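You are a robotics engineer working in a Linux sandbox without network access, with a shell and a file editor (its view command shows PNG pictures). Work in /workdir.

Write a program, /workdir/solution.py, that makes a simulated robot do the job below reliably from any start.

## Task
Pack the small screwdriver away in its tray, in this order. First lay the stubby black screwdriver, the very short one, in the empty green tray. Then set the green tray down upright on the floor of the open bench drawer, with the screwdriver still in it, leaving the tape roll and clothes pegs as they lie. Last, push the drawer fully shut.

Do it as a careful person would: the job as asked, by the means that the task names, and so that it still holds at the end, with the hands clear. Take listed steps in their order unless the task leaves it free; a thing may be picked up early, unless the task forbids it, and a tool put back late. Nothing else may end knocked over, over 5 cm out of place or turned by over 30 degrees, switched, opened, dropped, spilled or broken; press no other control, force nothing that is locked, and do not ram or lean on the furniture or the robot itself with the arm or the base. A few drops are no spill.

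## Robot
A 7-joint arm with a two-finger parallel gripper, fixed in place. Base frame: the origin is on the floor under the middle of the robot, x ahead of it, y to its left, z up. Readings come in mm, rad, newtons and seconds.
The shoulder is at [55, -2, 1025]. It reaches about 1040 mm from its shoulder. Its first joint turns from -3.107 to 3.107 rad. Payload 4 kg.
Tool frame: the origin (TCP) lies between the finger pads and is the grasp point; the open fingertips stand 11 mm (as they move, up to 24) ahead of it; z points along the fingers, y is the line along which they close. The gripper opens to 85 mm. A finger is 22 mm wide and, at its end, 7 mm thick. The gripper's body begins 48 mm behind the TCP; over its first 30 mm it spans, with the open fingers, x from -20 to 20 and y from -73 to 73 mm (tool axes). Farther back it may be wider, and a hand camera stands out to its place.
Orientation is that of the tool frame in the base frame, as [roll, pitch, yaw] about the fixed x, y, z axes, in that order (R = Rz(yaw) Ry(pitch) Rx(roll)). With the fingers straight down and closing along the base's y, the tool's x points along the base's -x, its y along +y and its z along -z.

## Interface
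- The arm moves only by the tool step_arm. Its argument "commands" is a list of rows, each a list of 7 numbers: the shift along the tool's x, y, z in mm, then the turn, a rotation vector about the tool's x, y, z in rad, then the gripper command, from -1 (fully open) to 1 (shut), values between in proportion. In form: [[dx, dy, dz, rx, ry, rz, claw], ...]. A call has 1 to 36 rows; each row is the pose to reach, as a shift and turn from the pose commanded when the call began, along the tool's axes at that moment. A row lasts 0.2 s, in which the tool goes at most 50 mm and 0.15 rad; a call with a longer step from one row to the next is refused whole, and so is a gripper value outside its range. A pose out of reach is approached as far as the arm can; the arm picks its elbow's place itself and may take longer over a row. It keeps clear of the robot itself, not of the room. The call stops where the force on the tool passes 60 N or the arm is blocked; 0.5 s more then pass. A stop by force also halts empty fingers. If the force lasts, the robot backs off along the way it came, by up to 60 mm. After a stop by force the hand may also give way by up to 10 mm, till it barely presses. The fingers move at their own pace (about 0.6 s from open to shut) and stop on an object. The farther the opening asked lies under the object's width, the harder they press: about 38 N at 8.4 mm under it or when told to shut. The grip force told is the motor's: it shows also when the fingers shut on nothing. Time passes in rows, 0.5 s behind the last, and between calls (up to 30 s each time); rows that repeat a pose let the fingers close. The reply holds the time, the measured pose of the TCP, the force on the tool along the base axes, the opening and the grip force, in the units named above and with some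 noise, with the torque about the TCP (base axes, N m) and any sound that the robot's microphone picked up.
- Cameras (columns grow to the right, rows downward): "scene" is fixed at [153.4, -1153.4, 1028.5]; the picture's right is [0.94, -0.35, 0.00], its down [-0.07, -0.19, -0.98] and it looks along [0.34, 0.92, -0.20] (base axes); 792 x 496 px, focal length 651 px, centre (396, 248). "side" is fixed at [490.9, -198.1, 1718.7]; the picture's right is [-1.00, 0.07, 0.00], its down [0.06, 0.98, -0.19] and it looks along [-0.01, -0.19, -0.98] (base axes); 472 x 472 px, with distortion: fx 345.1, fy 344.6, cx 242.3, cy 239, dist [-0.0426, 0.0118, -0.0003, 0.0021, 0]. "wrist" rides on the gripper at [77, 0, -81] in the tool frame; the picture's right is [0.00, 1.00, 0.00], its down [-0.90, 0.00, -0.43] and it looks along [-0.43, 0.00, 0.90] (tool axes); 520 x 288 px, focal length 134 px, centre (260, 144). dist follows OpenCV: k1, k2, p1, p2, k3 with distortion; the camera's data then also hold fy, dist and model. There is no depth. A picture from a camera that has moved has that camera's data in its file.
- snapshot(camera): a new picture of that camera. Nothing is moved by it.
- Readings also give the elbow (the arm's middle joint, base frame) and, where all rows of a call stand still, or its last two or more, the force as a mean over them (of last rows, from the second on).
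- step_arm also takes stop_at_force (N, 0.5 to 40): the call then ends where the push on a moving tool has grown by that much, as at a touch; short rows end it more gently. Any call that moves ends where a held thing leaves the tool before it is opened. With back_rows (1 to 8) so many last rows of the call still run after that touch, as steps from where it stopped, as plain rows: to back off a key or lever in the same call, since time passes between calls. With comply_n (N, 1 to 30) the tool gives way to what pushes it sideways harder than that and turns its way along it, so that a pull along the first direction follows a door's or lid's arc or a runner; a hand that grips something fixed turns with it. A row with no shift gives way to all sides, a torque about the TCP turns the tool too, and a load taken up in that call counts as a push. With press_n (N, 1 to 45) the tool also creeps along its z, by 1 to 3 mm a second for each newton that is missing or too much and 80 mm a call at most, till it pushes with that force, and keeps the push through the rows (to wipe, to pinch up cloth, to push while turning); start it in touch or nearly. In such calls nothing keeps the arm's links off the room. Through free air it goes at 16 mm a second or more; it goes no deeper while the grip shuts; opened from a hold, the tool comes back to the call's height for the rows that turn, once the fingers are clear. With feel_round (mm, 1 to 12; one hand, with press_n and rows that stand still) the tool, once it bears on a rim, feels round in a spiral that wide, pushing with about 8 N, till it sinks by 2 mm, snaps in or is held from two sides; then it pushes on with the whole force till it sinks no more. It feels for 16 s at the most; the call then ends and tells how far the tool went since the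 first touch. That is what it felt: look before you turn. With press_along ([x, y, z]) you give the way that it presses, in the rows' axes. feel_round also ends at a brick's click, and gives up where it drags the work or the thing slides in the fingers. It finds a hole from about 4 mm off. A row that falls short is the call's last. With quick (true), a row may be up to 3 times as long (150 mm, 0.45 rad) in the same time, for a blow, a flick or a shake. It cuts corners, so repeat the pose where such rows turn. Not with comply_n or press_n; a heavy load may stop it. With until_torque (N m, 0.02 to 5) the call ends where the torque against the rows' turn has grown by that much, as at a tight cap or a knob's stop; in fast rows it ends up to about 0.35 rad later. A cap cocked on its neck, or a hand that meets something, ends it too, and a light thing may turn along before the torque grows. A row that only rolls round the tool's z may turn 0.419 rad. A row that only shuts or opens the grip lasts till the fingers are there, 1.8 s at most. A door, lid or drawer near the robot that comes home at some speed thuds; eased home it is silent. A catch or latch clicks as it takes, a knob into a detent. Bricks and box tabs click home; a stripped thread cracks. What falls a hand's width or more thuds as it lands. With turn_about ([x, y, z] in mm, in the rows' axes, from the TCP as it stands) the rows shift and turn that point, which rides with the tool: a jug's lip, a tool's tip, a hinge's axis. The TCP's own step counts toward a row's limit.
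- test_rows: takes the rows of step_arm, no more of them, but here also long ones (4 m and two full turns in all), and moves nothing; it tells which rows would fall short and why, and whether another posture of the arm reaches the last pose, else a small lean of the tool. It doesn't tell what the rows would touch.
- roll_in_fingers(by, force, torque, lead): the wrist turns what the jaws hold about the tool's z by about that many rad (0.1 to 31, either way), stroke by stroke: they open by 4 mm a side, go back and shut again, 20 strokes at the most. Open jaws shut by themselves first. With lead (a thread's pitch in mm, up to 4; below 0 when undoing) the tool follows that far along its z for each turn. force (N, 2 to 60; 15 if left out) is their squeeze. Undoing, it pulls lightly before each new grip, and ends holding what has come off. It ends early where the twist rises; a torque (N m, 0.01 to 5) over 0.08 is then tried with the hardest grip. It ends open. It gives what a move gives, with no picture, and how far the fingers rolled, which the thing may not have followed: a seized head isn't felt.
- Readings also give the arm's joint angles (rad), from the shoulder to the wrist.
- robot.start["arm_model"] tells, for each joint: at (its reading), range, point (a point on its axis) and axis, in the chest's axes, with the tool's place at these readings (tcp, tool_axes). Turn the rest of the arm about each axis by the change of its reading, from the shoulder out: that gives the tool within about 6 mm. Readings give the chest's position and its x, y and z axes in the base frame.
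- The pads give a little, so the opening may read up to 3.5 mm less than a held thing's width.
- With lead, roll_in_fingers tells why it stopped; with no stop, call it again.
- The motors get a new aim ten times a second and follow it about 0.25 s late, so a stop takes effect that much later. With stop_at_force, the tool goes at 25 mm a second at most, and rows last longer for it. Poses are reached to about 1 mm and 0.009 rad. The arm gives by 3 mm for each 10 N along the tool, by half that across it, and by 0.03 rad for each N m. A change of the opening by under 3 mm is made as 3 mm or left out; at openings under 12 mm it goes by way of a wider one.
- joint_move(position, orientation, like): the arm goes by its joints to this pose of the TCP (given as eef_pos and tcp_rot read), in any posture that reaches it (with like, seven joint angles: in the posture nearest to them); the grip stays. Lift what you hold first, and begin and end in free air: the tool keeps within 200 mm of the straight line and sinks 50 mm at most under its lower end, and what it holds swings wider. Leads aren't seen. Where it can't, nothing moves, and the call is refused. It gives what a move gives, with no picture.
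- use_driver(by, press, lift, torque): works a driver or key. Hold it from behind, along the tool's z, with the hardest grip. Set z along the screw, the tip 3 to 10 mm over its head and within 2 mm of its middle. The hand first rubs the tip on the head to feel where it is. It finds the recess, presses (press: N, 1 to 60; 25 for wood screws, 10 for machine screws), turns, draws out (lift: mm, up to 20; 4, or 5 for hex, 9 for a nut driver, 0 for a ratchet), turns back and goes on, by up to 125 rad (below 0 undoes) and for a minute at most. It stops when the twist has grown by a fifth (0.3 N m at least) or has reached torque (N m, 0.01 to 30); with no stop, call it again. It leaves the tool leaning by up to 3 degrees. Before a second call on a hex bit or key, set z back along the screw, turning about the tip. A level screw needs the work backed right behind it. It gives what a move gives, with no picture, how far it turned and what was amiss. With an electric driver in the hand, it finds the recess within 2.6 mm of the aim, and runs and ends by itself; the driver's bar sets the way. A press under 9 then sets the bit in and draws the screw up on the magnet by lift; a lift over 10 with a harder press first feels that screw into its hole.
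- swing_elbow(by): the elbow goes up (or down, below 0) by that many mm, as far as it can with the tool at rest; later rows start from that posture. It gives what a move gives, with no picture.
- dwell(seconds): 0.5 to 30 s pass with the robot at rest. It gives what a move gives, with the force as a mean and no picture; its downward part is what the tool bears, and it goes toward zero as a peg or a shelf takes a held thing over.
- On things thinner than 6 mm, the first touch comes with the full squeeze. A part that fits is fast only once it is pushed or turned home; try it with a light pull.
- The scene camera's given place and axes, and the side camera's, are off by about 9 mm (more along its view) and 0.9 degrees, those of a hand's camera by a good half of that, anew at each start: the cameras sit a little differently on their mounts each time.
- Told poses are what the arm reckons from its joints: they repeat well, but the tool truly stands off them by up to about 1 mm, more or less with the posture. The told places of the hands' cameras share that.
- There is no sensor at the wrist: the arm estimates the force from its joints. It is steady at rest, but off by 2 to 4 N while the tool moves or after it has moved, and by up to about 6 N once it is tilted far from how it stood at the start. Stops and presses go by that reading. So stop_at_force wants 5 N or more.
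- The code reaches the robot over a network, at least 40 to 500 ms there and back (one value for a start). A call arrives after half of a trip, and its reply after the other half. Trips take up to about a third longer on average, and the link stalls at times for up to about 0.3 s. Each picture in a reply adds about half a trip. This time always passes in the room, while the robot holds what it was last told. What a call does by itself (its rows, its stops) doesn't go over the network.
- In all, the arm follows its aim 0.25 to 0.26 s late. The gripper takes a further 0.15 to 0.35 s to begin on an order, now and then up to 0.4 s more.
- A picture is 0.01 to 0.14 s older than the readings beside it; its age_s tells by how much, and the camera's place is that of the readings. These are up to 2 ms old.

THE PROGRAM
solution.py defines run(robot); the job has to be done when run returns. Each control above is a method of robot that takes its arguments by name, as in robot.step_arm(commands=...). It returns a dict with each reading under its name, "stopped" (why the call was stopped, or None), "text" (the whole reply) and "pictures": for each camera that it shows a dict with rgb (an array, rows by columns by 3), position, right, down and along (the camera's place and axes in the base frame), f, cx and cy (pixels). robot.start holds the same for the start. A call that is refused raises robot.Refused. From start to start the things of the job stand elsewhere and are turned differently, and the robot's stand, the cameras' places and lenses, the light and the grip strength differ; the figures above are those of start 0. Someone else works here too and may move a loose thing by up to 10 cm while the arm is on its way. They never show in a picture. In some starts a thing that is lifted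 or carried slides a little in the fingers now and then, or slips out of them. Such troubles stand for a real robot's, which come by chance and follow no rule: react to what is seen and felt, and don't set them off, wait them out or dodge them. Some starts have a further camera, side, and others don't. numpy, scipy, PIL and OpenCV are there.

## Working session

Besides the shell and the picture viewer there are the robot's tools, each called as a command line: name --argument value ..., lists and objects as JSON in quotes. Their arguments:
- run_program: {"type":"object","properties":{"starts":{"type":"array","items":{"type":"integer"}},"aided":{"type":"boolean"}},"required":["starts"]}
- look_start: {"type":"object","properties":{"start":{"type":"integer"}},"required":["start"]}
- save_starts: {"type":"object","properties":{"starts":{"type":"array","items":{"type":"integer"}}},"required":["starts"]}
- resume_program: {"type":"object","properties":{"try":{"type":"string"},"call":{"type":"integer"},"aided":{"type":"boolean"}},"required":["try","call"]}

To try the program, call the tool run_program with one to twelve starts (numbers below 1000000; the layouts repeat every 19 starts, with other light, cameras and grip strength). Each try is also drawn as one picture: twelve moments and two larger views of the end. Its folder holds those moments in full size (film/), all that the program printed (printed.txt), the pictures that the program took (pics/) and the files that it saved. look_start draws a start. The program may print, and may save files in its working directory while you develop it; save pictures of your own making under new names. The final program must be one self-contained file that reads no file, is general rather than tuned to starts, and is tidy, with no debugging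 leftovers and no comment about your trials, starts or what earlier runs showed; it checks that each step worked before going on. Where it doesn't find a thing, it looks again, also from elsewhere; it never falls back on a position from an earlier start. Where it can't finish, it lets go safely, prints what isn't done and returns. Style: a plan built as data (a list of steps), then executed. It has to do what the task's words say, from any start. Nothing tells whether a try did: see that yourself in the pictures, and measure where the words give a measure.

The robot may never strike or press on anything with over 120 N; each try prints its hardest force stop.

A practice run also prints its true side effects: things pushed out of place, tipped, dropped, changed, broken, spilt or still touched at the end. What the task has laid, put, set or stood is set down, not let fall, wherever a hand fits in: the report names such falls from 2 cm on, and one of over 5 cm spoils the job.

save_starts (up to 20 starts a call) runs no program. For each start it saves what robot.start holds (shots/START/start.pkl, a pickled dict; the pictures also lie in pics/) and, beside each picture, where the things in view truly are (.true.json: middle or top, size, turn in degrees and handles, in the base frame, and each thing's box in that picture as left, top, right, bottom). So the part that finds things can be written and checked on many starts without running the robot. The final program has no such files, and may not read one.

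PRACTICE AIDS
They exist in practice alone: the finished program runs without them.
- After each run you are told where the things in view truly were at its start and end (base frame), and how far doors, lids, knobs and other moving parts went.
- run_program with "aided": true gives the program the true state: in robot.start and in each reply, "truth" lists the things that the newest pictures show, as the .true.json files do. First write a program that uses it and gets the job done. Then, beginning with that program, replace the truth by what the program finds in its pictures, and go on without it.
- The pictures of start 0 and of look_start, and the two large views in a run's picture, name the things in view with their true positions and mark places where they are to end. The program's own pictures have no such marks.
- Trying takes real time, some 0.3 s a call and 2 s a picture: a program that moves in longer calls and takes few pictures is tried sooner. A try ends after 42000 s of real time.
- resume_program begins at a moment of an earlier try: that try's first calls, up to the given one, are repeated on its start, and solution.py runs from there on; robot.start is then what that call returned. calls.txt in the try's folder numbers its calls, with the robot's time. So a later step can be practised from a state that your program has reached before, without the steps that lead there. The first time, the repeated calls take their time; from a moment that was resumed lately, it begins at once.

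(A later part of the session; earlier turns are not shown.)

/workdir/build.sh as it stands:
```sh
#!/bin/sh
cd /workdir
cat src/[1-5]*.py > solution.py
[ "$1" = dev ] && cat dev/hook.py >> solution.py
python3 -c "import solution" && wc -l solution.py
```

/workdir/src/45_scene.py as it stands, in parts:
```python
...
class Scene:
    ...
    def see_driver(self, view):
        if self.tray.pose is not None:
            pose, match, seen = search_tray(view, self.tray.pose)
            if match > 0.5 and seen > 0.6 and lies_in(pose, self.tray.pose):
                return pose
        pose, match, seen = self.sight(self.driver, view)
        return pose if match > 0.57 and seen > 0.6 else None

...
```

```bash
cd /workdir && wc -l src/*; cut -c1-250 runs/006_start0/log.txt; cut -c1-250 runs/006_start11/log.txt | grep -v "^     t"
```

```text
  179 src/10_base.py
  154 src/20_view.py
   65 src/25_find.py
  129 src/27_things.py
  104 src/30_arm.py
  167 src/40_plan.py
   98 src/45_scene.py
  309 src/50_job.py
 1205 total
STEP find the open drawer cpu 0.3
     t5.8 n25 at [ 218.  -405.1 1054. ] err [-0.1 -0.1 -0.4] F [0.7, -0.4, 0.0] w 85.1 q [-1.3  0.  -0.1  1.9  0.   0.8 -0. ]   
   LOOK 0 [('stubby ', [632.0, -150.0, 765.0], -90.0, 90), ('green p', [694.0, -521.0, 762.0], 117.0, 0)]
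   spot 2 [ 285.9 -361.1    0.     7.4] 0.77
     t10.9 n17 at [ 310.2 -356.7  973.4] err [-0.5  1.2 -0.6] F [1.0, -1.4, 0.2] w 85.1 q [-1.5  0.3 -0.3  1.8 -0.4  0.9  1.6]   
   LOOK 1 [('stubby ', [632.0, -150.0, 765.0], -90.0, 90), ('green p', [694.0, -521.0, 762.0], 117.0, 0)]
   spot 1 [ 307.7 -378.8    0.     7.9] 0.77
   mount [ 5.1 -2.1 -9.2]
   drawer [ 304.4 -370.7    0.     0.9] 0.59
STEP survey the bench cpu 0.8
     t14.8 n10 at [ 549.9 -308.4  983.4] err [ 0.5 -1.6 -0.6] F [0.9, 2.3, -0.9] w 85.1 q [-0.9  0.5 -0.3  1.5 -0.2  0.8  0.8]   
   LOOK 2 [('stubby ', [632.0, -150.0, 765.0], -90.0, 90), ('green p', [694.0, -521.0, 762.0], 117.0, 0)]
   edge 237.0 0.60 cam [ 282.5   60.9 1100.6]
   sight green tray [ 698.  -521.4  750.   118.1] 0.99 1.00
   in tray [ 686.2 -558.3  767.5  118.8] 0.15 1.00 True
   sight screwdriver [ 631.1 -151.1  764.5    1.6] 0.91 1.00
   obstacles 85 7 
   obstacles 26 6 [([190.0, 440.0], [38.0, 8.0]), ([192.0, 266.0], [40.0, 10.0]), ([168.0, 276.0], [34.0, 10.0]), ([133.0, 280.0], [43.0, 16.0]), ([126.0, 438.0], [64.0, 52.0]), ([84.0, 288.0], [46.0, 18.0])]
STEP pick up the screwdriver cpu 2.1
   plan_driver_pick [ 622.8 -151.3  778.8    1.6] 0.30
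     t19.5 n9 at [ 623.4 -150.5  821.6] err [0.6 0.8 0.8] F [1.9, 1.8, -1.3] w 58.0 q [-0.6  0.7 -0.3  1.9 -0.3  0.1  0.7]   
   LOOK 3 [('stubby ', [632.0, -150.0, 765.0], -90.0, 90), ('green p', [694.0, -521.0, 762.0], 117.0, 0)]
   in tray [ 654.2 -487.   767.5  111.8] 0.25 0.55 False
   sight screwdriver [ 632.5 -149.8  764.5   -0.2] 0.78 1.00
     t22.3 n1 at [ 623.9 -150.5  821.3] err [-0.3 -0.7  0.5] F [2.6, 0.7, 0.4] w 58.3 q [-0.5  0.7 -0.2  1.9 -0.3  0.1  0.6]   
     t25.0 n9 at [ 624.4 -150.   778.5] err [ 0.2 -0.2 -0.3] F [2.0, -0.9, -0.5] w 58.0 q [-0.5  0.8 -0.3  1.9 -0.3 -0.   0.7] {'stop_at_force': 8.0}  
   LOOK 4 [('stubby ', [632.0, -150.0, 765.0], -90.0, 90), ('green p', [694.0, -521.0, 762.0], 117.0, 0)]
   in tray [ 730.5 -522.4  767.5  118.1] 0.00 0.00 True
   sight screwdriver [ 632.8 -149.4  764.5   -0.7] 0.78 1.00
     t28.8 n3 at [ 624.5 -150.   778.7] err [0.1 0.  0.2] F [2.5, -0.8, -0.4] w 34.0 q [-0.5  0.8 -0.3  1.9 -0.3 -0.   0.7]   
     t30.9 n6 at [ 623.9 -148.9  820.8] err [-0.3  0.9 -0. ] F [0.1, 0.0, 2.2] w 34.0 q [-0.5  0.7 -0.2  1.9 -0.3  0.1  0.6]   
STEP lay the screwdriver in the tray cpu 4.3
     t36.5 n23 at [ 686.7 -497.   822.6] err [ 2.  -0.5 -1.2] F [1.1, 1.3, 0.0] w 34.0 q [-0.4  1.1  0.6  0.9 -0.4  0.7 -0.3]   
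   LOOK 5 [('stubby ', [691.0, -503.0, 808.0], -151.0, 90), ('green p', [694.0, -521.0, 762.0], 117.0, 0)]
   sight green tray [ 694.7 -520.2  750.   118.4] 0.99 0.58
     t39.3 n1 at [ 681.4 -495.7  824.5] err [ 0.2 -0.4  0.7] F [2.5, 1.8, -0.6] w 34.0 q [-0.3  1.1  0.6  0.9 -0.4  0.7 -0.3]   
     t41.6 n7 at [ 681.2 -495.1  789.7] err [-0.   0.2 -0.1] F [0.5, 2.0, -0.3] w 34.0 q [-0.4  1.2  0.6  1.  -0.5  0.7 -0.3] {'stop_at_force': 8.0}  
     t44.9 n14 at [ 681.6 -495.5  782.9] err [ 0.4 -0.2  9.1] F [0.9, 1.5, 1.6] w 34.0 q [-0.4  1.2  0.6  1.  -0.5  0.6 -0.3] {'stop_at_force': 6} stopped in row 12: the force on the tool changed by as much as was asked; t 
     t47.6 n3 at [ 680.6 -495.1  781.9] err [-1.   0.4 -1. ] F [1.7, -0.1, 0.9] w 44.5 q [-0.4  1.2  0.6  1.  -0.5  0.6 -0.3]   
     t49.1 n3 at [ 680.9 -494.8  814.6] err [ 0.3  0.3 -0.4] F [1.1, 1.4, 1.3] w 44.5 q [-0.4  1.1  0.6  1.  -0.4  0.7 -0.3]   
  > find
     t51.1 n5 at [ 629.  -467.6  855.6] err [ 0.1 -1.3  1.6] F [0.6, 2.8, -0.1] w 44.5 q [-0.5  0.9  0.3  1.2 -0.4  0.7  0.3]   
   LOOK 6 [('stubby ', [685.0, -502.0, 769.0], -151.0, 90), ('green p', [694.0, -521.0, 762.0], 117.0, 0)]
   sight green tray [ 694.9 -519.6  750.   -61.8] 1.00 1.00
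   in tray [ 686.  -500.9  767.5  -60. ] 0.71 1.00 True
STEP pick up the tray cpu 5.6
   plan_tray_pick [ 653.2 -533.9  782.5  -61.8] 1.21
     t55.1 n6 at [ 653.  -532.9  824.2] err [-0.2  1.  -0.3] F [1.1, 3.0, 1.7] w 21.7 q [-0.4  1.1  0.6  1.  -0.4  0.7 -0.2]   
   LOOK 7 [('stubby ', [685.0, -502.0, 769.0], -151.0, 90), ('green p', [694.0, -521.0, 762.0], 117.0, 0)]
   sight green tray [ 694.2 -520.4  750.   -62.2] 1.00 0.70
     t57.1 n1 at [ 652.2 -534.9  823.7] err [-0.3 -0.3 -0.8] F [1.9, 2.6, 1.4] w 21.7 q [-0.4  1.1  0.6  0.9 -0.4  0.7 -0.2]   
     t59.8 n9 at [ 652.6 -533.8  782.6] err [0.1 0.8 0.1] F [2.0, 1.2, 0.8] w 21.7 q [-0.4  1.2  0.6  1.  -0.4  0.6 -0.2] {'stop_at_force': 8.0}  
   LOOK 8 [('stubby ', [685.0, -502.0, 769.0], -151.0, 90), ('green p', [694.0, -521.0, 762.0], 117.0, 0)]
   sight green tray [ 693.8 -520.2  750.   117.5] 1.00 0.66
     t62.6 n3 at [ 652.5 -533.9  783. ] err [-0.1 -0.1  0.4] F [1.0, 2.0, -0.2] w 2.9 q [-0.4  1.2  0.6  1.  -0.4  0.6 -0.2]   
     t64.2 n3 at [ 652.1 -535.8  803.1] err [-0.4 -1.2  0.6] F [2.2, 0.6, -3.4] w 2.9 q [-0.4  1.1  0.6  1.  -0.4  0.7 -0.2]   
STEP set the tray down in the drawer cpu 6.5
   LOOK 9 [('stubby ', [685.0, -502.0, 789.0], -151.0, 90), ('green p', [695.0, -522.0, 782.0], 118.0, 0)]
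   held [ 694.8 -521.1  768.5  118.1] 1.00 0.55 off 2.3
     t69.3 n17 at [ 407.2 -479.6  802.4] err [ 0.2  1.7 -0.1] F [1.1, 0.6, -2.0] w 2.9 q [-0.2  1.1  1.   1.5 -0.5  0.8 -1. ]   
     t75.9 n28 at [ 407.4 -481.5  662.4] err [ 0.4 -0.2 -0.1] F [0.8, 3.3, -1.6] w 2.9 q [-0.2  1.3  0.9  1.5 -0.6  0.6 -1. ] {'stop_at_force': 8.0}  
   LOOK 10 [('stubby ', [453.0, -491.0, 646.0], 152.0, 92), ('green p', [442.0, -509.0, 640.0], 61.0, 2)]
   held [ 442.3 -509.2  625.7   61. ] 1.00 0.56 off 7.1
     t78.2 n4 at [ 406.7 -482.   644.7] err [ 0.2  0.1 -0.2] F [1.9, 1.2, 0.3] w 2.9 q [-0.3  1.3  0.8  1.5 -0.6  0.5 -1. ] {'stop_at_force': 8.0}  
     t80.7 n14 at [ 406.9 -482.3  641.5] err [ 0.4 -0.2 12.6] F [-0.2, 0.5, 0.5] w 2.9 q [-0.3  1.3  0.8  1.5 -0.7  0.5 -1. ] {'stop_at_force': 6} stopped in row 8: the force on the tool changed by as much as was asked; th 
     t82.7 n3 at [ 406.4 -481.8  641.9] err [-0.5  0.5  0.4] F [-0.1, 0.6, 0.9] w 22.0 q [-0.3  1.3  0.8  1.5 -0.7  0.5 -1. ]   
     t86.2 n13 at [ 406.4 -482.5  815.1] err [ 0.  -0.7  0.1] F [1.6, 3.0, 0.8] w 22.0 q [-0.2  1.   1.   1.5 -0.5  0.8 -1. ]   
  > find
     t90.1 n15 at [ 391.5 -441.3  853.7] err [ 1.  -0.7 -0.3] F [4.9, 0.7, 0.4] w 22.0 q [-0.9  0.6  0.1  1.9 -0.3  0.2  0.3]   
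   LOOK 11 [('stubby ', [452.0, -492.0, 619.0], 152.0, 90), ('green p', [441.0, -510.0, 612.0], 61.0, 0)]
   sight green tray [ 442.  -509.   600.  -118.4] 0.99 1.00
   in tray [ 453.2 -491.2  617.5 -117.7] 0.83 1.00 True
STEP push the drawer shut cpu 7.4
   plan_push [ 280.7 -488.1  662.     0.9] 0.62
     t94.9 n13 at [ 254.8 -487.9  812.8] err [-0.9  0.6  0.8] F [3.4, -0.4, 0.8] w 0.0 q [-2.2  1.3 -1.1  1.7  0.3  0.6  1.4]   
     t102.1 n31 at [ 256.4 -488.1  661.6] err [ 0.7  0.4 -0.4] F [3.4, -0.1, 0.6] w 0.0 q [-2.2  1.6 -1.   1.6  0.4  0.5  1.6] {'stop_at_force': 8.0}  
     t110.2 n36 at [ 425.3 -488.5  662.1] err [-7.9 -2.9  0.2] F [-9.6, 0.1, 2.2] w 0.0 q [-1.8  1.6 -1.   1.5  0.3  0.3  1.4] {'stop_at_force': 40}  
     t114.8 n17 at [ 516.1 -488.3  662.3] err [-0.6 -3.9  0.3] F [-10.3, -4.1, -2.5] w 0.0 q [-1.6  1.5 -0.9  1.4  0.3  0.2  1.3] {'stop_at_force': 40}  
     t120.2 n36 at [ 528.4 -488.1  662.7] err [-23.3  -3.8   0.6] F [-1.6, 0.9, 1.9] w 0.0 q [-1.6  1.5 -0.9  1.4  0.3  0.2  1.3] {'stop_at_force': 15} stopped in row 22: the force on the tool changed by as much as was asked; t ['heard: thud']
     t124.8 n29 at [ 528.4 -487.8  662.3] err [-28.3  -4.1   0.3] F [-0.8, -1.6, 3.2] w 0.0 q [-1.6  1.5 -0.9  1.4  0.3  0.2  1.3] {'stop_at_force': 30} stopped in row 18: the force on the tool changed by as much as was asked; t 
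     t127.3 n8 at [ 428.5 -486.1  661.1] err [ 0.1 -0.3 -0.9] F [1.6, -1.4, -0.6] w 0.0 q [-1.8  1.6 -1.   1.5  0.4  0.3  1.4]   
     t130.6 n12 at [ 427.8 -485.7  815.3] err [-0.7  0.4  0.3] F [2.2, 1.7, -1.2] w 0.0 q [-1.9  1.3 -1.1  1.6  0.3  0.4  1.2]   
     t133.2 n8 at [ 525.6 -367.7  924.8] err [-0.7 -0.5  0.8] F [1.0, 0.6, -0.2] w 0.0 q [-1.3  0.7 -0.7  1.5  0.2  0.7  0.7]   
   LOOK 12 [('stubby ', [702.0, -492.0, 619.0], 152.0, 90), ('green p', [691.0, -510.0, 612.0], 61.0, 0)]
   juts False
END cpu 7.6
STEP find the open drawer cpu 0.3
   LOOK 0 [('stubby ', [871.0, -93.0, 765.0], -135.0, 90), ('green p', [771.0, -386.0, 762.0], -19.0, 0)]
   spot 2 [477.8 -11.7   0.  -45.6] 0.83
   LOOK 1 [('stubby ', [871.0, -93.0, 765.0], -135.0, 90), ('green p', [771.0, -386.0, 762.0], -19.0, 0)]
   spot 1 [482.8 -46.1   0.  -44.7] 0.84
   mount [-1.3 -6.4  2.1]
   drawer [485.  -20.3   0.  -45.4] 0.63
STEP survey the bench cpu 0.7
   LOOK 2 [('stubby ', [871.0, -93.0, 765.0], -135.0, 90), ('green p', [771.0, -386.0, 762.0], -19.0, 0)]
   edge 234.0 0.62 cam [ 280.7   65.9 1088.1]
   sight green tray [ 770.9 -391.9  750.   160.9] 0.99 1.00
   in tray [ 749.8 -411.3  767.5  -17.6] 0.22 1.00 True
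   sight screwdriver [872.3 -97.4 764.5 -44.6] 0.90 1.00
   obstacles 85 7 
   obstacles 26 6 [([190.0, 440.0], [38.0, 8.0]), ([194.0, 268.0], [42.0, 12.0]), ([168.0, 282.0], [32.0, 10.0]), ([134.0, 278.0], [45.0, 16.0]), ([126.0, 438.0], [64.0, 52.0]), ([86.0, 286.0], [44.0, 16.0])]
STEP pick up the screwdriver cpu 2.1
   plan_driver_pick [864.2 -89.4 778.  -44.6] 0.65
   LOOK 3 [('stubby ', [871.0, -93.0, 765.0], -135.0, 90), ('green p', [771.0, -386.0, 762.0], -19.0, 0)]
   in tray [ 792.5 -419.1  767.5  154.1] 0.18 1.00 True
   sight screwdriver [871.8 -95.1 764.5 -45.8] 0.73 1.00
   LOOK 4 [('stubby ', [871.0, -93.0, 765.0], -135.0, 90), ('green p', [771.0, -386.0, 762.0], -19.0, 0)]
   in tray [ 825.3 -372.1  767.5 -106.4] 0.19 1.00 False
   sight screwdriver [872.3 -93.7 764.5 -45.3] 0.67 1.00
STEP lay the screwdriver in the tray cpu 4.0
   LOOK 5 [('stubby ', [751.0, -385.0, 810.0], -108.0, 90), ('green p', [771.0, -386.0, 762.0], -19.0, 0)]
   sight green tray [ 772.9 -387.1  750.   160.3] 1.00 0.62
  > find
   LOOK 6 [('stubby ', [753.0, -380.0, 769.0], -110.0, 90), ('green p', [771.0, -386.0, 762.0], -19.0, 0)]
   sight green tray [ 772.1 -387.7  750.   -18.8] 1.00 0.98
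   in tray [ 754.7 -381.7  767.5  -19.4] 0.67 1.00 True
STEP pick up the tray cpu 5.3
   plan_tray_pick [ 780.5 -344.6  782.6  -18.8] 2.05
   LOOK 7 [('stubby ', [753.0, -380.0, 769.0], -110.0, 90), ('green p', [771.0, -386.0, 762.0], -19.0, 0)]
   sight green tray [ 773.1 -387.   750.   160.3] 1.00 0.77
   LOOK 8 [('stubby ', [753.0, -380.0, 769.0], -110.0, 90), ('green p', [771.0, -386.0, 762.0], -19.0, 0)]
   sight green tray [ 772.  -386.3  750.   160.6] 1.00 0.68
STEP set the tray down in the drawer cpu 6.8
   LOOK 9 [('stubby ', [754.0, -380.0, 789.0], -110.0, 90), ('green p', [772.0, -387.0, 782.0], -20.0, 0)]
   held [ 773.1 -387.3  769.7  160. ] 1.00 0.55 off 2.3
   LOOK 10 [('stubby ', [497.0, -242.0, 649.0], -45.0, 90), ('green p', [510.0, -228.0, 642.0], 45.0, 0)]
   held [ 511.2 -228.2  628.7 -135.2] 1.00 0.55 off 3.4
  > find
   LOOK 11 [('stubby ', [497.0, -242.0, 619.0], -46.0, 90), ('green p', [510.0, -228.0, 612.0], 45.0, 0)]
   sight green tray [ 511.3 -230.7  600.    44.4] 0.99 1.00
   in tray [ 499.1 -244.7  617.5   44.5] 0.48 1.00 True
   sight screwdriver [ 498.9 -245.8  617.5   45.9] 0.33 1.00
   LOOK 12 [('stubby ', [497.0, -242.0, 619.0], -46.0, 90), ('green p', [510.0, -228.0, 612.0], 45.0, 0)]
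   in tray [ 498.7 -243.2  617.5   44.5] 0.61 0.90 True
STEP push the drawer shut cpu 8.7
   plan_push [540.4  70.2 662.  -45.4] 0.69
   LOOK 13 [('stubby ', [673.0, -418.0, 619.0], -46.0, 90), ('green p', [687.0, -405.0, 612.0], 45.0, 0)]
   juts False
END cpu 8.9
```

View /workdir/runs/006_start0/film.png

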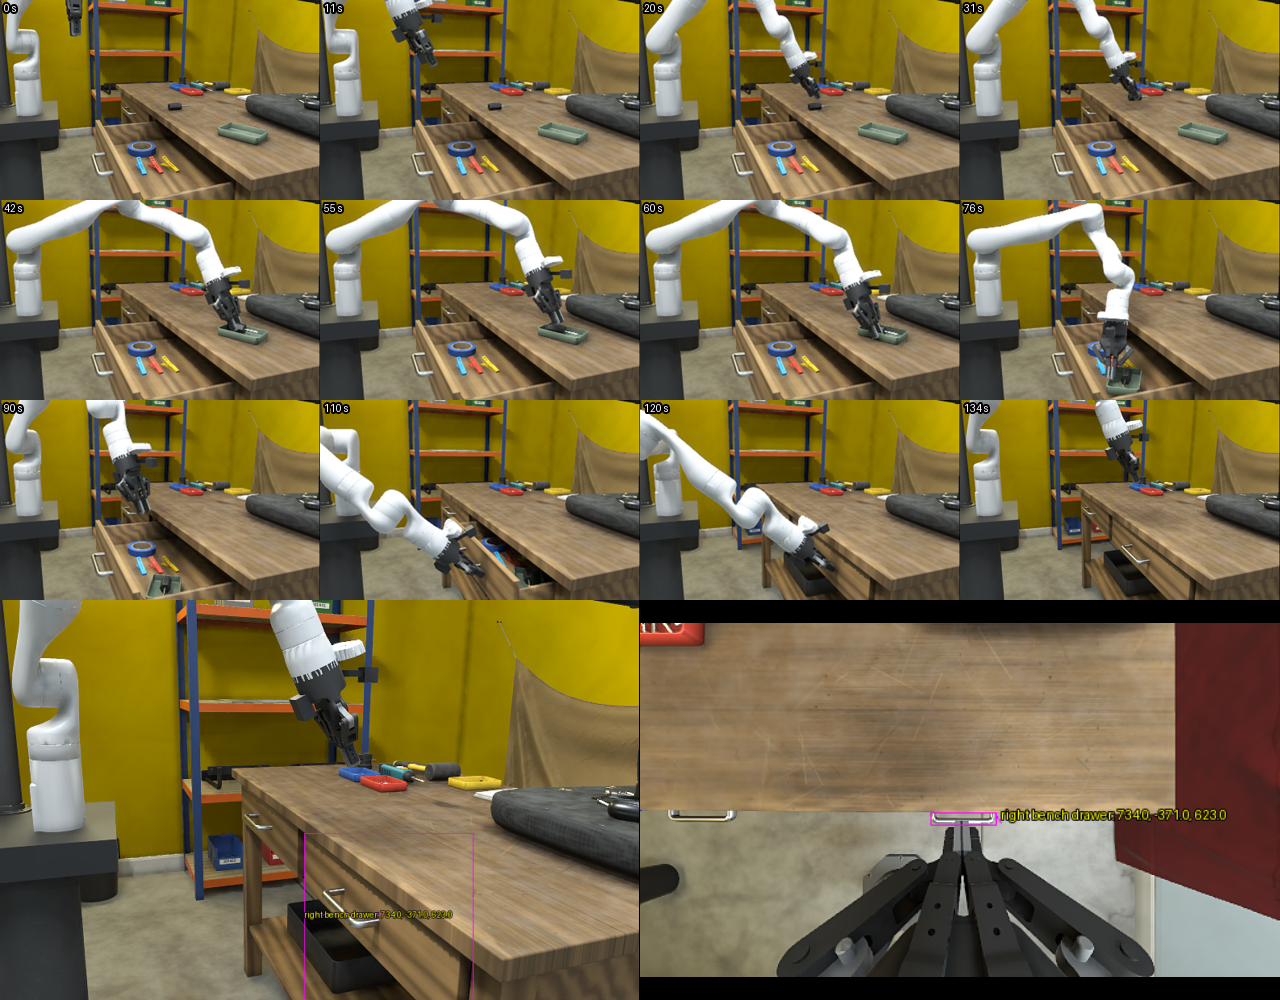

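```bash
cd /workdir && sed -i 's/if match > 0.5 and seen > 0.6 and lies_in/if match > 0.42 and seen > 0.6 and lies_in/' src/45_scene.py && ./build.sh dev && grep -h "heard" runs/006_start*/log.txt | cut -c1-250
```

```text
1265 solution.py
     t120.2 n36 at [ 528.4 -488.1  662.7] err [-23.3  -3.8   0.6] F [-1.6, 0.9, 1.9] w 0.0 q [-1.6  1.5 -0.9  1.4  0.3  0.2  1.3] {'stop_at_force': 15} stopped in row 22: the force on the tool changed by as much as was asked; t ['heard: thud']
     t112.4 n36 at [790.1  98.9 661.6] err [-12.9 -13.7  -0.3] F [-3.3, 0.8, 3.2] w 0.0 q [-0.1  1.3 -0.   1.3 -1.7  0.6  2.4] {'stop_at_force': 15} stopped in row 27: the force on the tool changed by as much as was asked; t ['heard: thud']
```

run_program --starts '[39,41,42,43,44,45,46,47]' --aided true

```text
start 39: the program ran to its end; ended at 123 s after 50 calls; force stops 0; side effects: none; picture: runs/007_start39/film.png
truly, at the start (base frame, mm): stubby screwdriver middle [150.0, 653.0, 765.0], turned 0.0 degrees; the green parts tray top [367.0, 681.0, 753.0], turned -157.0 degrees; green parts tray middle [367.0, 681.0, 762.0], turned -157.0 degrees; the right bench drawer top [371.0, 490.0, 600.0], turned 0.0 degrees; right bench drawer middle [371.0, 485.0, 623.0], slid to 250.0 (shut 0.0, open 330.0)
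truly, at the end (base frame, mm): stubby screwdriver middle [495.0, 691.0, 619.0], turned 0.0 degrees; green parts tray middle [495.0, 692.0, 612.0], turned -90.0 degrees; right bench drawer middle [371.0, 735.0, 623.0], slid to -0.0 (shut 0.0, open 330.0); jaw of the blue spare peg middle [352.0, 670.0, 615.0], turned to -0.0 degrees (shut 0.0, open 22.0); clothes peg middle [347.0, 670.0, 601.0], turned 0.0 degrees; jaw of the red spare peg middle [362.0, 720.0, 615.0], turned to -0.0 degrees (shut 0.0, open 22.0); clothes peg middle [358.0, 720.0, 601.0], turned 10.0 degrees; jaw of the yellow spare peg middle [372.0, 771.0, 615.0], turned to -0.0 degrees (shut 0.0, open 22.0); clothes peg middle [368.0, 769.0, 601.0], turned 20.0 degrees; masking tape middle [200.0, 720.0, 612.0], turned 0.0 degrees
truly, parts that move: right bench drawer slides from 0 (shut) to 330 (open) mm: 250 at the start, -0 to 250 on the way, -0 at the end; jaw of the blue spare peg turns from 0 (shut) to 22 (open) degrees: -0 at the start, -0 to -0 on the way, -0 at the end; jaw of the red spare peg turns from 0 (shut) to 22 (open) degrees: -0 at the start, -0 to -0 on the way, -0 at the end; jaw of the yellow spare peg turns from 0 (shut) to 22 (open) degrees: -0 at the start, -0 to -0 on the way, -0 at the end; left bench drawer slides from 0 (shut) to 330 (open) mm: 0 at the start, 0 to 0 on the way, 0 at the end
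Done: the screwdriver is in the tray, the tray is in the drawer and the drawer is shut.

start 41: the program ran to its end; ended at 126 s after 50 calls; force stops 0; side effects: none; picture: runs/007_start41/film.png
truly, at the start (base frame, mm): stubby screwdriver middle [673.0, 391.0, 765.0], turned -45.0 degrees; the green parts tray top [846.0, 242.0, 753.0], turned 128.0 degrees; green parts tray middle [846.0, 242.0, 762.0], turned 128.0 degrees; the right bench drawer top [715.0, 120.0, 600.0], turned -45.0 degrees; right bench drawer middle [711.0, 116.0, 623.0], slid to 250.0 (shut 0.0, open 330.0); masking tape middle [580.0, 227.0, 612.0], turned -45.0 degrees; jaw of the blue spare peg middle [652.0, 84.0, 615.0], turned to -0.0 degrees (shut 0.0, open 22.0); clothes peg middle [649.0, 87.0, 601.0], turned -45.0 degrees; jaw of the red spare peg middle [695.0, 112.0, 615.0], turned to -0.0 degrees (shut 0.0, open 22.0); clothes peg middle [691.0, 115.0, 601.0], turned -35.0 degrees; jaw of the yellow spare peg middle [737.0, 141.0, 615.0], turned to -0.0 degrees (shut 0.0, open 22.0); clothes peg middle [733.0, 143.0, 601.0], turned -25.0 degrees
truly, at the end (base frame, mm): stubby screwdriver middle [966.0, 155.0, 619.0], turned 107.0 degrees; green parts tray middle [965.0, 155.0, 612.0], turned 15.0 degrees; right bench drawer middle [888.0, 293.0, 623.0], slid to -0.0 (shut 0.0, open 330.0); jaw of the blue spare peg middle [829.0, 261.0, 615.0], turned to -0.0 degrees (shut 0.0, open 22.0); jaw of the red spare peg middle [871.0, 289.0, 615.0], turned to -0.0 degrees (shut 0.0, open 22.0); jaw of the yellow spare peg middle [914.0, 318.0, 615.0], turned to -0.0 degrees (shut 0.0, open 22.0); masking tape middle [756.0, 403.0, 612.0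], turned -45.0 degrees
truly, parts that move: right bench drawer slides from 0 (shut) to 330 (open) mm: 250 at the start, -0 to 250 on the way, -0 at the end; jaw of the blue spare peg turns from 0 (shut) to 22 (open) degrees: -0 at the start, -0 to -0 on the way, -0 at the end; jaw of the red spare peg turns from 0 (shut) to 22 (open) degrees: -0 at the start, -0 to -0 on the way, -0 at the end; jaw of the yellow spare peg turns from 0 (shut) to 22 (open) degrees: -0 at the start, -0 to -0 on the way, -0 at the end
Done: the screwdriver is in the tray, the tray is in the drawer and the drawer is shut.

start 42: the program ran to its end; ended at 119 s after 50 calls; force stops 0; side effects: none; picture: runs/007_start42/film.png
truly, at the start (base frame, mm): stubby screwdriver middle [603.0, 391.0, 765.0], turned -45.0 degrees; the green parts tray top [697.0, 327.0, 753.0], turned 26.0 degrees; green parts tray middle [697.0, 327.0, 762.0], turned 26.0 degrees; the right bench drawer top [644.0, 119.0, 600.0], turned -45.0 degrees; right bench drawer middle [640.0, 115.0, 623.0], slid to 250.0 (shut 0.0, open 330.0); jaw of the blue spare peg middle [581.0, 83.0, 615.0], turned to -0.0 degrees (shut 0.0, open 22.0); clothes peg middle [578.0, 87.0, 601.0], turned -45.0 degrees; jaw of the red spare peg middle [624.0, 112.0, 615.0], turned to -0.0 degrees (shut 0.0, open 22.0); clothes peg middle [620.0, 115.0, 601.0], turned -35.0 degrees; jaw of the yellow spare peg middle [666.0, 141.0, 615.0], turned to -0.0 degrees (shut 0.0, open 22.0); masking tape middle [509.0, 226.0, 612.0], turned -45.0 degrees; clothes peg middle [662.0, 142.0, 601.0], turned -25.0 degrees
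truly, at the end (base frame, mm): stubby screwdriver middle [910.0, 137.0, 619.0], turned -46.0 degrees; green parts tray middle [906.0, 136.0, 612.0], turned 45.0 degrees; right bench drawer middle [817.0, 292.0, 623.0], slid to -0.0 (shut 0.0, open 330.0); jaw of the blue spare peg middle [758.0, 260.0, 615.0], turned to -0.0 degrees (shut 0.0, open 22.0); jaw of the red spare peg middle [801.0, 289.0, 615.0], turned to -0.0 degrees (shut 0.0, open 22.0); jaw of the yellow spare peg middle [843.0, 317.0, 615.0], turned to -0.0 degrees (shut 0.0, open 22.0); clothes peg middle [839.0, 319.0, 601.0], turned -25.0 degrees; masking tape middle [686.0, 403.0, 612.0], turned -45.0 degrees
truly, parts that move: right bench drawer slides from 0 (shut) to 330 (open) mm: 250 at the start, -0 to 250 on the way, -0 at the end; jaw of the blue spare peg turns from 0 (shut) to 22 (open) degrees: -0 at the start, -0 to -0 on the way, -0 at the end; jaw of the red spare peg turns from 0 (shut) to 22 (open) degrees: -0 at the start, -0 to -0 on the way, -0 at the end; jaw of the yellow spare peg turns from 0 (shut) to 22 (open) degrees: -0 at the start, -0 to -0 on the way, -0 at the end
Done: the screwdriver is in the tray, the tray is in the drawer and the drawer is shut.

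start 43: the program ran to its end; ended at 125 s after 50 calls; force stops 0; side effects: none; picture: runs/007_start43/film.png
truly, at the start (base frame, mm): stubby screwdriver middle [603.0, 391.0, 765.0], turned -45.0 degrees; the green parts tray top [874.0, 105.0, 753.0], turned 133.0 degrees; green parts tray middle [874.0, 105.0, 762.0], turned 133.0 degrees; the right bench drawer top [644.0, 120.0, 600.0], turned -45.0 degrees; right bench drawer middle [640.0, 116.0, 623.0], slid to 250.0 (shut 0.0, open 330.0); jaw of the blue spare peg middle [581.0, 84.0, 615.0], turned to -0.0 degrees (shut 0.0, open 22.0); clothes peg middle [578.0, 87.0, 601.0], turned -45.0 degrees; jaw of the red spare peg middle [624.0, 112.0, 615.0], turned to -0.0 degrees (shut 0.0, open 22.0); clothes peg middle [620.0, 115.0, 601.0], turned -35.0 degrees
truly, at the end (base frame, mm): stubby screwdriver middle [902.0, 160.0, 619.0], turned -150.0 degrees; green parts tray middle [900.0, 161.0, 612.0], turned 120.0 degrees; right bench drawer middle [817.0, 293.0, 623.0], slid to -0.0 (shut 0.0, open 330.0); jaw of the blue spare peg middle [758.0, 261.0, 615.0], turned to -0.0 degrees (shut 0.0, open 22.0); clothes peg middle [755.0, 264.0, 601.0], turned -45.0 degrees; jaw of the red spare peg middle [801.0, 289.0, 615.0], turned to -0.0 degrees (shut 0.0, open 22.0); clothes peg middle [797.0, 292.0, 601.0], turned -35.0 degrees; jaw of the yellow spare peg middle [843.0, 318.0, 615.0], turned to -0.0 degrees (shut 0.0, open 22.0); clothes peg middle [839.0, 320.0, 601.0], turned -25.0 degrees; masking tape middle [686.0, 403.0, 612.0], turned -45.0 degrees
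truly, parts that move: right bench drawer slides from 0 (shut) to 330 (open) mm: 250 at the start, -0 to 250 on the way, -0 at the end; jaw of the blue spare peg turns from 0 (shut) to 22 (open) degrees: -0 at the start, -0 to -0 on the way, -0 at the end; jaw of the red spare peg turns from 0 (shut) to 22 (open) degrees: -0 at the start, -0 to -0 on the way, -0 at the end; jaw of the yellow spare peg turns from 0 (shut) to 22 (open) degrees: -0 at the start, -0 to -0 on the way, -0 at the end; left bench drawer slides from 0 (shut) to 330 (open) mm: 0 at the start, 0 to 0 on the way, 0 at the end
Done: the screwdriver is in the tray, the tray is in the drawer and the drawer is shut.

start 44: the program ran to its end; ended at 123 s after 51 calls; force stops 0; side effects: none; picture: runs/007_start44/film.png
truly, at the start (base frame, mm): stubby screwdriver middle [703.0, 550.0, 765.0], turned -90.0 degrees; the green parts tray top [825.0, 122.0, 753.0], turned -77.0 degrees; green parts tray middle [825.0, 122.0, 762.0], turned -77.0 degrees; the right bench drawer top [540.0, 329.0, 600.0], turned -90.0 degrees; right bench drawer middle [535.0, 329.0, 623.0], slid to 250.0 (shut 0.0, open 330.0)
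truly, at the end (base frame, mm): stubby screwdriver middle [741.0, 160.0, 619.0], turned 137.0 degrees; green parts tray middle [741.0, 164.0, 612.0], turned -135.0 degrees; right bench drawer middle [785.0, 329.0, 623.0], slid to -0.0 (shut 0.0, open 330.0); jaw of the blue spare peg middle [720.0, 348.0, 615.0], turned to -0.0 degrees (shut 0.0, open 22.0); jaw of the red spare peg middle [770.0, 338.0, 615.0], turned to -0.0 degrees (shut 0.0, open 22.0); jaw of the yellow spare peg middle [821.0, 328.0, 615.0], turned to -0.0 degrees (shut 0.0, open 22.0); masking tape middle [770.0, 500.0, 612.0], turned -90.0 degrees
truly, parts that move: right bench drawer slides from 0 (shut) to 330 (open) mm: 250 at the start, -0 to 250 on the way, -0 at the end; jaw of the blue spare peg turns from 0 (shut) to 22 (open) degrees: -0 at the start, -0 to -0 on the way, -0 at the end; jaw of the red spare peg turns from 0 (shut) to 22 (open) degrees: -0 at the start, -0 to -0 on the way, -0 at the end; jaw of the yellow spare peg turns from 0 (shut) to 22 (open) degrees: -0 at the start, -0 to -0 on the way, -0 at the end; left bench drawer slides from 0 (shut) to 330 (open) mm: 0 at the start, 0 to 0 on the way, 0 at the end; tilt tension knob turns from 0 (shut) to 1080 (open) degrees: 360 at the start, 360 to 360 on the way, 360 at the end
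Done: the screwdriver is in the tray, the tray is in the drawer and the drawer is shut.

start 45: the program ran to its end; ended at 127 s after 50 calls; force stops 0; side effects: none; picture: runs/007_start45/film.png
truly, at the start (base frame, mm): stubby screwdriver middle [150.0, 653.0, 765.0], turned 0.0 degrees; the green parts tray top [335.0, 748.0, 753.0], turned -137.0 degrees; green parts tray middle [335.0, 748.0, 762.0], turned -137.0 degrees; the right bench drawer top [371.0, 490.0, 600.0], turned 0.0 degrees; right bench drawer middle [371.0, 485.0, 623.0], slid to 250.0 (shut 0.0, open 330.0); jaw of the blue spare peg middle [352.0, 420.0, 615.0], turned to -0.0 degrees (shut 0.0, open 22.0); clothes peg middle [347.0, 420.0, 601.0], turned 0.0 degrees; jaw of the red spare peg middle [362.0, 470.0, 615.0], turned to -0.0 degrees (shut 0.0, open 22.0); clothes peg middle [358.0, 470.0, 601.0], turned 10.0 degrees; jaw of the yellow spare peg middle [372.0, 521.0, 615.0], turned to -0.0 degrees (shut 0.0, open 22.0)
truly, at the end (base frame, mm): stubby screwdriver middle [515.0, 691.0, 619.0], turned -60.0 degrees; green parts tray middle [516.0, 691.0, 612.0], turned -150.0 degrees; right bench drawer middle [371.0, 735.0, 623.0], slid to -0.0 (shut 0.0, open 330.0); jaw of the blue spare peg middle [352.0, 670.0, 615.0], turned to -0.0 degrees (shut 0.0, open 22.0); jaw of the red spare peg middle [362.0, 720.0, 615.0], turned to -0.0 degrees (shut 0.0, open 22.0); jaw of the yellow spare peg middle [372.0, 771.0, 615.0], turned to -0.0 degrees (shut 0.0, open 22.0); masking tape middle [200.0, 720.0, 612.0], turned 0.0 degrees
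truly, parts that move: right bench drawer slides from 0 (shut) to 330 (open) mm: 250 at the start, -0 to 250 on the way, -0 at the end; jaw of the blue spare peg turns from 0 (shut) to 22 (open) degrees: -0 at the start, -0 to -0 on the way, -0 at the end; jaw of the red spare peg turns from 0 (shut) to 22 (open) degrees: -0 at the start, -0 to -0 on the way, -0 at the end; jaw of the yellow spare peg turns from 0 (shut) to 22 (open) degrees: -0 at the start, -0 to -0 on the way, -0 at the end; left front armrest thread slides from 0 (shut) to 0 (open) mm: -0 at the start, -0 to -0 on the way, -0 at the end
Done: the screwdriver is in the tray, the tray is in the drawer and the drawer is shut.

start 46: the program ran to its end; ended at 126 s after 49 calls; force stops 0; side effects: none; picture: runs/007_start46/film.png
truly, at the start (base frame, mm): stubby screwdriver middle [603.0, 320.0, 765.0], turned -45.0 degrees; the green parts tray top [779.0, 268.0, 753.0], turned -114.0 degrees; green parts tray middle [779.0, 268.0, 762.0], turned -114.0 degrees; the right bench drawer top [644.0, 49.0, 600.0], turned -45.0 degrees; right bench drawer middle [640.0, 45.0, 623.0], slid to 250.0 (shut 0.0, open 330.0); jaw of the blue spare peg middle [581.0, 13.0, 615.0], turned to -0.0 degrees (shut 0.0, open 22.0); jaw of the red spare peg middle [624.0, 42.0, 615.0], turned to -0.0 degrees (shut 0.0, open 22.0); clothes peg middle [578.0, 16.0, 601.0], turned -45.0 degrees; masking tape middle [509.0, 156.0, 612.0], turned -45.0 degrees
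truly, at the end (base frame, mm): stubby screwdriver middle [916.0, 63.0, 619.0], turned -45.0 degrees; green parts tray middle [914.0, 62.0, 612.0], turned -135.0 degrees; right bench drawer middle [817.0, 222.0, 623.0], slid to -0.0 (shut 0.0, open 330.0); jaw of the blue spare peg middle [758.0, 190.0, 615.0], turned to -0.0 degrees (shut 0.0, open 22.0); clothes peg middle [755.0, 193.0, 601.0], turned -45.0 degrees; jaw of the red spare peg middle [801.0, 218.0, 615.0], turned to -0.0 degrees (shut 0.0, open 22.0); jaw of the yellow spare peg middle [843.0, 247.0, 615.0], turned to -0.0 degrees (shut 0.0, open 22.0); masking tape middle [686.0, 333.0, 612.0], turned -45.0 degrees
truly, parts that move: right bench drawer slides from 0 (shut) to 330 (open) mm: 250 at the start, -0 to 250 on the way, -0 at the end; jaw of the blue spare peg turns from 0 (shut) to 22 (open) degrees: -0 at the start, -0 to -0 on the way, -0 at the end; jaw of the red spare peg turns from 0 (shut) to 22 (open) degrees: -0 at the start, -0 to -0 on the way, -0 at the end; jaw of the yellow spare peg turns from 0 (shut) to 22 (open) degrees: -0 at the start, -0 to -0 on the way, -0 at the end
Done: the screwdriver is in the tray, the tray is in the drawer and the drawer is shut.

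start 47: the program ran to its end; ended at 118 s after 50 calls; force stops 0; side effects: none; picture: runs/007_start47/film.png
truly, at the start (base frame, mm): stubby screwdriver middle [150.0, 653.0, 765.0], turned 0.0 degrees; the green parts tray top [166.0, 820.0, 753.0], turned 129.0 degrees; green parts tray middle [166.0, 820.0, 762.0], turned 129.0 degrees; the right bench drawer top [371.0, 490.0, 600.0], turned 0.0 degrees; right bench drawer middle [371.0, 485.0, 623.0], slid to 250.0 (shut 0.0, open 330.0); jaw of the blue spare peg middle [352.0, 420.0, 615.0], turned to -0.0 degrees (shut 0.0, open 22.0)
truly, at the end (base frame, mm): stubby screwdriver middle [509.0, 691.0, 619.0], turned -59.0 degrees; green parts tray middle [508.0, 693.0, 612.0], turned 30.0 degrees; right bench drawer middle [371.0, 735.0, 623.0], slid to -0.0 (shut 0.0, open 330.0); jaw of the blue spare peg middle [352.0, 670.0, 615.0], turned to -0.0 degrees (shut 0.0, open 22.0); jaw of the red spare peg middle [362.0, 720.0, 615.0], turned to -0.0 degrees (shut 0.0, open 22.0); jaw of the yellow spare peg middle [372.0, 771.0, 615.0], turned to -0.0 degrees (shut 0.0, open 22.0); masking tape middle [200.0, 720.0, 612.0], turned 0.0 degrees
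truly, parts that move: right bench drawer slides from 0 (shut) to 330 (open) mm: 250 at the start, -0 to 250 on the way, -0 at the end; jaw of the blue spare peg turns from 0 (shut) to 22 (open) degrees: -0 at the start, -0 to -0 on the way, -0 at the end; jaw of the red spare peg turns from 0 (shut) to 22 (open) degrees: -0 at the start, -0 to -0 on the way, -0 at the end; jaw of the yellow spare peg turns from 0 (shut) to 22 (open) degrees: -0 at the start, -0 to -0 on the way, -0 at the end; left front armrest thread slides from 0 (shut) to 0 (open) mm: -0 at the start, -0 to -0 on the way, -0 at the end; driver bit turns from 0 (shut) to 360 (open) degrees: 0 at the start, 0 to 0 on the way, 0 at the end
Done: the screwdriver is in the tray, the tray is in the drawer and the drawer is shut.
```

```bash
cd /workdir && cat > dev/summ.py <<'E'
import sys,glob,re
for d in sorted(sum([glob.glob(f'/workdir/runs/{a}_start*') for a in sys.argv[1:]],[]),key=lambda s:(s[14:17],int(s.split('start')[-1]))):
    try: L=open(d+'/log.txt').read().split('\n')
    except: print(d,'no log'); continue
    last=lambda k,n=1:[' '.join(l.replace('True','').replace('False','').split(']')[-1].split()[:n]) for l in L if l.strip().startswith(k)]
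    tr=[tuple(map(float,x.split())) for x in last('sight green',2)]; dv=[tuple(map(float,x.split())) for x in last('sight screw',2)]
    it=[float(x) for x in last('in tray')]
    print(d[14:],'spot',','.join(last('spot')),'dr',','.join(last('drawer')),'edge',[l.split()[1:3] for l in L if l.strip().startswith('edge')][0],
      'tray',min(t[0] for t in tr),min(t[1] for t in tr),'drv',[t[0] for t in dv],'in',sorted(it)[-4:],'held',[l.split()[-1] for l in L if l.strip().startswith('held')],
      'plan',','.join(last('plan_')),'route',len(last('route')),'thud',sum('thud' in l for l in L),[l[8:] for l in L if l.startswith('SETBACK')] or '')
E
python3 dev/summ.py 006 007; grep -h "LOOK" runs/007_start45/log.txt | cut -c1-150; grep -h -B1 -A3 "stop_at_force': 15" runs/007_start4[1-4]/log.txt | cut -c1-200
```

```text
006_start0 spot 0.77,0.77 dr 0.59 edge ['237.0', '0.60'] tray 0.99 0.58 drv [0.91, 0.78, 0.78] in [0.15, 0.25, 0.71, 0.83] held ['2.3', '7.1'] plan 0.30,1.21,0.62 route 0 thud 1 
006_start2 spot 0.78,0.87 dr 0.60 edge ['233.0', '0.75'] tray 0.99 0.53 drv [0.9, 0.83, 0.77] in [0.22, 0.24, 0.76, 0.78] held ['2.9', '5.1'] plan 0.29,1.87,0.62 route 0 thud 1 
006_start11 spot 0.83,0.84 dr 0.63 edge ['234.0', '0.62'] tray 0.99 0.62 drv [0.9, 0.73, 0.67, 0.33] in [0.22, 0.48, 0.61, 0.67] held ['2.3', '3.4'] plan 0.65,2.05,0.69 route 0 thud 0 
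007_start39 spot 0.72,0.83 dr 0.51 edge ['236.0', '0.51'] tray 0.99 0.61 drv [0.89, 0.73, 0.67] in [0.21, 0.22, 0.74, 0.76] held ['3.3', '9.5'] plan 0.10,1.00,0.62 route 0 thud 0 
007_start41 spot 0.79,0.79 dr 0.48 edge ['236.0', '0.54'] tray 0.99 0.58 drv [0.9, 0.78, 0.79] in [0.16, 0.21, 0.68, 0.87] held ['1.8', '2.2'] plan 3.25,3.53,0.62 route 0 thud 0 
007_start42 spot 0.83,0.79 dr 0.53 edge ['236.0', '0.56'] tray 0.99 0.65 drv [0.91, 0.74, 0.73] in [0.19, 0.24, 0.68, 0.82] held ['1.5', '3.1'] plan 0.36,0.41,0.62 route 0 thud 1 
007_start43 spot 0.72,0.77 dr 0.53 edge ['235.0', '0.58'] tray 0.98 0.55 drv [0.9, 0.76, 0.78] in [0.2, 0.29, 0.76, 0.79] held ['2.4', '1.8'] plan 1.37,2.14,0.62 route 0 thud 0 
007_start44 spot 0.85,0.91 dr 0.57 edge ['235.0', '0.67'] tray 0.94 0.59 drv [0.89, 0.84, 0.82] in [0.0, 0.14, 0.83, 0.85] held ['2.4', '5.4'] plan 4.33,9.57,0.62 route 1 thud 0 
007_start45 spot 0.75,0.79 dr 0.51 edge ['236.0', '0.60'] tray 0.94 0.57 drv [0.91, 0.74, 0.75] in [0.19, 0.21, 0.7, 0.71] held ['3.7', '9.5'] plan 0.20,1.52,0.62 route 0 thud 0 
007_start46 spot 0.88,0.82 dr 0.51 edge ['235.0', '0.64'] tray 0.99 0.58 drv [0.88, 0.76, 0.7] in [0.15, 0.2, 0.8, 0.81] held ['1.7', '1.4'] plan 0.26,0.83,0.62 route 0 thud 1 
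007_start47 spot 0.84,0.88 dr 0.42 edge ['235.0', '0.61'] tray 0.91 0.56 drv [0.88, 0.76, 0.75] in [0.24, 0.31, 0.73, 0.83] held ['3.7', '4.4'] plan 1.04,1.86,0.62 route 0 thud 1 
   LOOK 0 [('stubby ', [150.0, 632.0, 765.0], 0.0, 90), ('green p', [335.0, 748.0, 762.0], -137.0, 0)]
   LOOK 1 [('stubby ', [150.0, 632.0, 765.0], 0.0, 90), ('green p', [335.0, 748.0, 762.0], -137.0, 0)]
   LOOK 2 [('stubby ', [150.0, 632.0, 765.0], 0.0, 90), ('green p', [335.0, 748.0, 762.0], -137.0, 0)]
   LOOK 3 [('stubby ', [150.0, 632.0, 765.0], 0.0, 90), ('green p', [335.0, 748.0, 762.0], -137.0, 0)]
   LOOK 4 [('stubby ', [150.0, 632.0, 765.0], 0.0, 90), ('green p', [335.0, 748.0, 762.0], -137.0, 0)]
   LOOK 5 [('stubby ', [322.0, 737.0, 809.0], -47.0, 90), ('green p', [335.0, 748.0, 762.0], -137.0, 0)]
   LOOK 6 [('stubby ', [319.0, 735.0, 769.0], -47.0, 90), ('green p', [335.0, 748.0, 762.0], -137.0, 0)]
   LOOK 7 [('stubby ', [319.0, 735.0, 769.0], -47.0, 90), ('green p', [335.0, 748.0, 762.0], -137.0, 0)]
   LOOK 8 [('stubby ', [319.0, 735.0, 769.0], -47.0, 90), ('green p', [335.0, 748.0, 762.0], -137.0, 0)]
   LOOK 9 [('stubby ', [318.0, 735.0, 788.0], -47.0, 90), ('green p', [334.0, 748.0, 782.0], -137.0, 0)]
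   LOOK 10 [('stubby ', [496.0, 431.0, 643.0], -59.0, 90), ('green p', [515.0, 441.0, 637.0], -150.0, 1)]
   LOOK 11 [('stubby ', [498.0, 431.0, 619.0], -60.0, 90), ('green p', [516.0, 441.0, 612.0], -150.0, 0)]
   LOOK 12 [('stubby ', [498.0, 681.0, 619.0], -60.0, 90), ('green p', [516.0, 691.0, 612.0], -150.0, 0)]
     t109.4 n16 at [815.5  57.3 662.2] err [ 1.3 -0.   0.2] F [-9.8, -7.4, 3.3] w 0.0 q [-0.5  1.5 -0.8  1.1 -0.2  0.3  1.6] {'stop_at_force': 40}  
     t114.3 n36 at [823.   66.2 663.3] err [-16.6 -16.7   1.3] F [-0.8, -2.4, 1.6] w 0.0 q [-0.5  1.5 -0.8  1.1 -0.2  0.3  1.6] {'stop_at_force': 15} stopped in row 21: the force on the tool changed b
     t118.2 n28 at [823.2  65.9 663.2] err [-19.  -19.9   1.2] F [-0.6, -2.4, 2.1] w 0.0 q [-0.5  1.5 -0.8  1.1 -0.2  0.3  1.6] {'stop_at_force': 30} stopped in row 16: the force on the tool changed b
     t120.4 n8 at [751.6  -4.1 661.7] err [-1.1  0.9 -0.3] F [1.9, -1.6, -0.3] w 0.0 q [-0.7  1.5 -0.8  1.3 -0.2  0.2  1.7]   
     t123.4 n12 at [751.8  -2.8 815.3] err [0.2 1.3 0.3] F [1.8, -0.1, 0.8] w 0.0 q [-0.7  1.2 -0.8  1.4 -0.2  0.3  1.5]   
--
     t101.0 n16 at [746.4  48.4 661.7] err [-0.6  2.1 -0.3] F [-16.9, -6.5, 4.0] w 0.0 q [-0.7  1.6 -0.9  1.4  0.6  0.1  1. ] {'stop_at_force': 40}  
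     t107.0 n36 at [759.   58.3 661.7] err [-13.6 -13.5  -0.3] F [-0.5, -1.1, 0.5] w 0.0 q [-0.7  1.6 -0.9  1.4  0.6  0.1  0.9] {'stop_at_force': 15} stopped in row 26: the force on the tool changed b
     t111.0 n24 at [759.7  57.9 662.1] err [-15.8 -16.5   0.1] F [0.0, -2.2, 0.3] w 0.0 q [-0.7  1.5 -0.9  1.4  0.5  0.1  0.9] {'stop_at_force': 30} stopped in row 17: the force on the tool changed by
     t113.2 n8 at [687.9 -11.1 661.4] err [-0.2  0.8 -0.6] F [0.1, 0.1, -1.0] w 0.0 q [-0.9  1.6 -0.9  1.6  0.6  0.1  1. ]   
     t116.3 n12 at [688.1 -12.2 815.9] err [ 0.2 -1.1  0.9] F [1.0, -0.8, -2.1] w 0.0 q [-0.9  1.2 -1.1  1.7  0.5  0.2  0.9]   
--
     t107.1 n16 at [741.9  55.1 661.9] err [-0.3  0.4 -0.1] F [-11.3, -4.1, 4.0] w 0.0 q [-0.7  1.5 -0.9  1.4  0.5  0.1  1. ] {'stop_at_force': 40}  
     t112.7 n36 at [752.8  65.9 662.6] err [-14.8 -14.2   0.6] F [-2.6, 1.5, 2.8] w 0.0 q [-0.7  1.5 -0.9  1.4  0.4  0.1  1. ] {'stop_at_force': 15} stopped in row 24: the force on the tool changed by
     t117.0 n25 at [754.2  64.7 663. ] err [-16.3 -18.2   1. ] F [-1.8, 2.4, 3.1] w 0.0 q [-0.7  1.5 -0.9  1.4  0.4  0.1  1. ] {'stop_at_force': 30} stopped in row 18: the force on the tool changed by
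     t119.2 n8 at [682.2  -4.3 660.9] err [-0.3  0.7 -1.1] F [0.8, 2.8, 3.0] w 0.0 q [-0.9  1.5 -0.9  1.6  0.5  0.1  1.1]   
     t122.3 n12 at [682.   -3.9 814.9] err [-0.2  0.4 -0.1] F [-0.7, 3.4, 0.1] w 0.0 q [-0.9  1.2 -1.   1.7  0.4  0.2  1. ]   
--
     t106.1 n16 at [564.6 435.5 662.4] err [-0.4  1.3  0.4] F [-13.5, -3.2, 4.3] w 0.0 q [ 1.2  1.3  0.4  1.5 -1.5 -0.4  0.4] {'stop_at_force': 40}  
     t111.5 n36 at [578.8 435.  662.5] err [-21.3   0.8   0.4] F [0.7, -2.1, 1.7] w 0.0 q [ 1.2  1.3  0.4  1.5 -1.5 -0.4  0.4] {'stop_at_force': 15} stopped in row 24: the force on the tool changed by
     t115.6 n27 at [578.6 435.3 662.8] err [-26.4   1.3   0.8] F [-4.0, -2.7, 2.5] w 0.0 q [ 1.2  1.3  0.4  1.5 -1.5 -0.5  0.4] {'stop_at_force': 30} stopped in row 18: the force on the tool changed b
     t117.8 n8 at [478.7 434.9 662.6] err [0.1 0.4 0.6] F [1.8, -1.1, 0.7] w 0.0 q [ 1.4  1.3  0.3  1.7 -1.5 -0.5  0.2]   
     t120.8 n12 at [480.  435.4 815.2] err [1.3 0.5 0.2] F [-0.9, -1.7, -1.0] w 0.0 q [ 1.4  0.9  0.3  1.8 -1.8 -0.6  0.7]   
```

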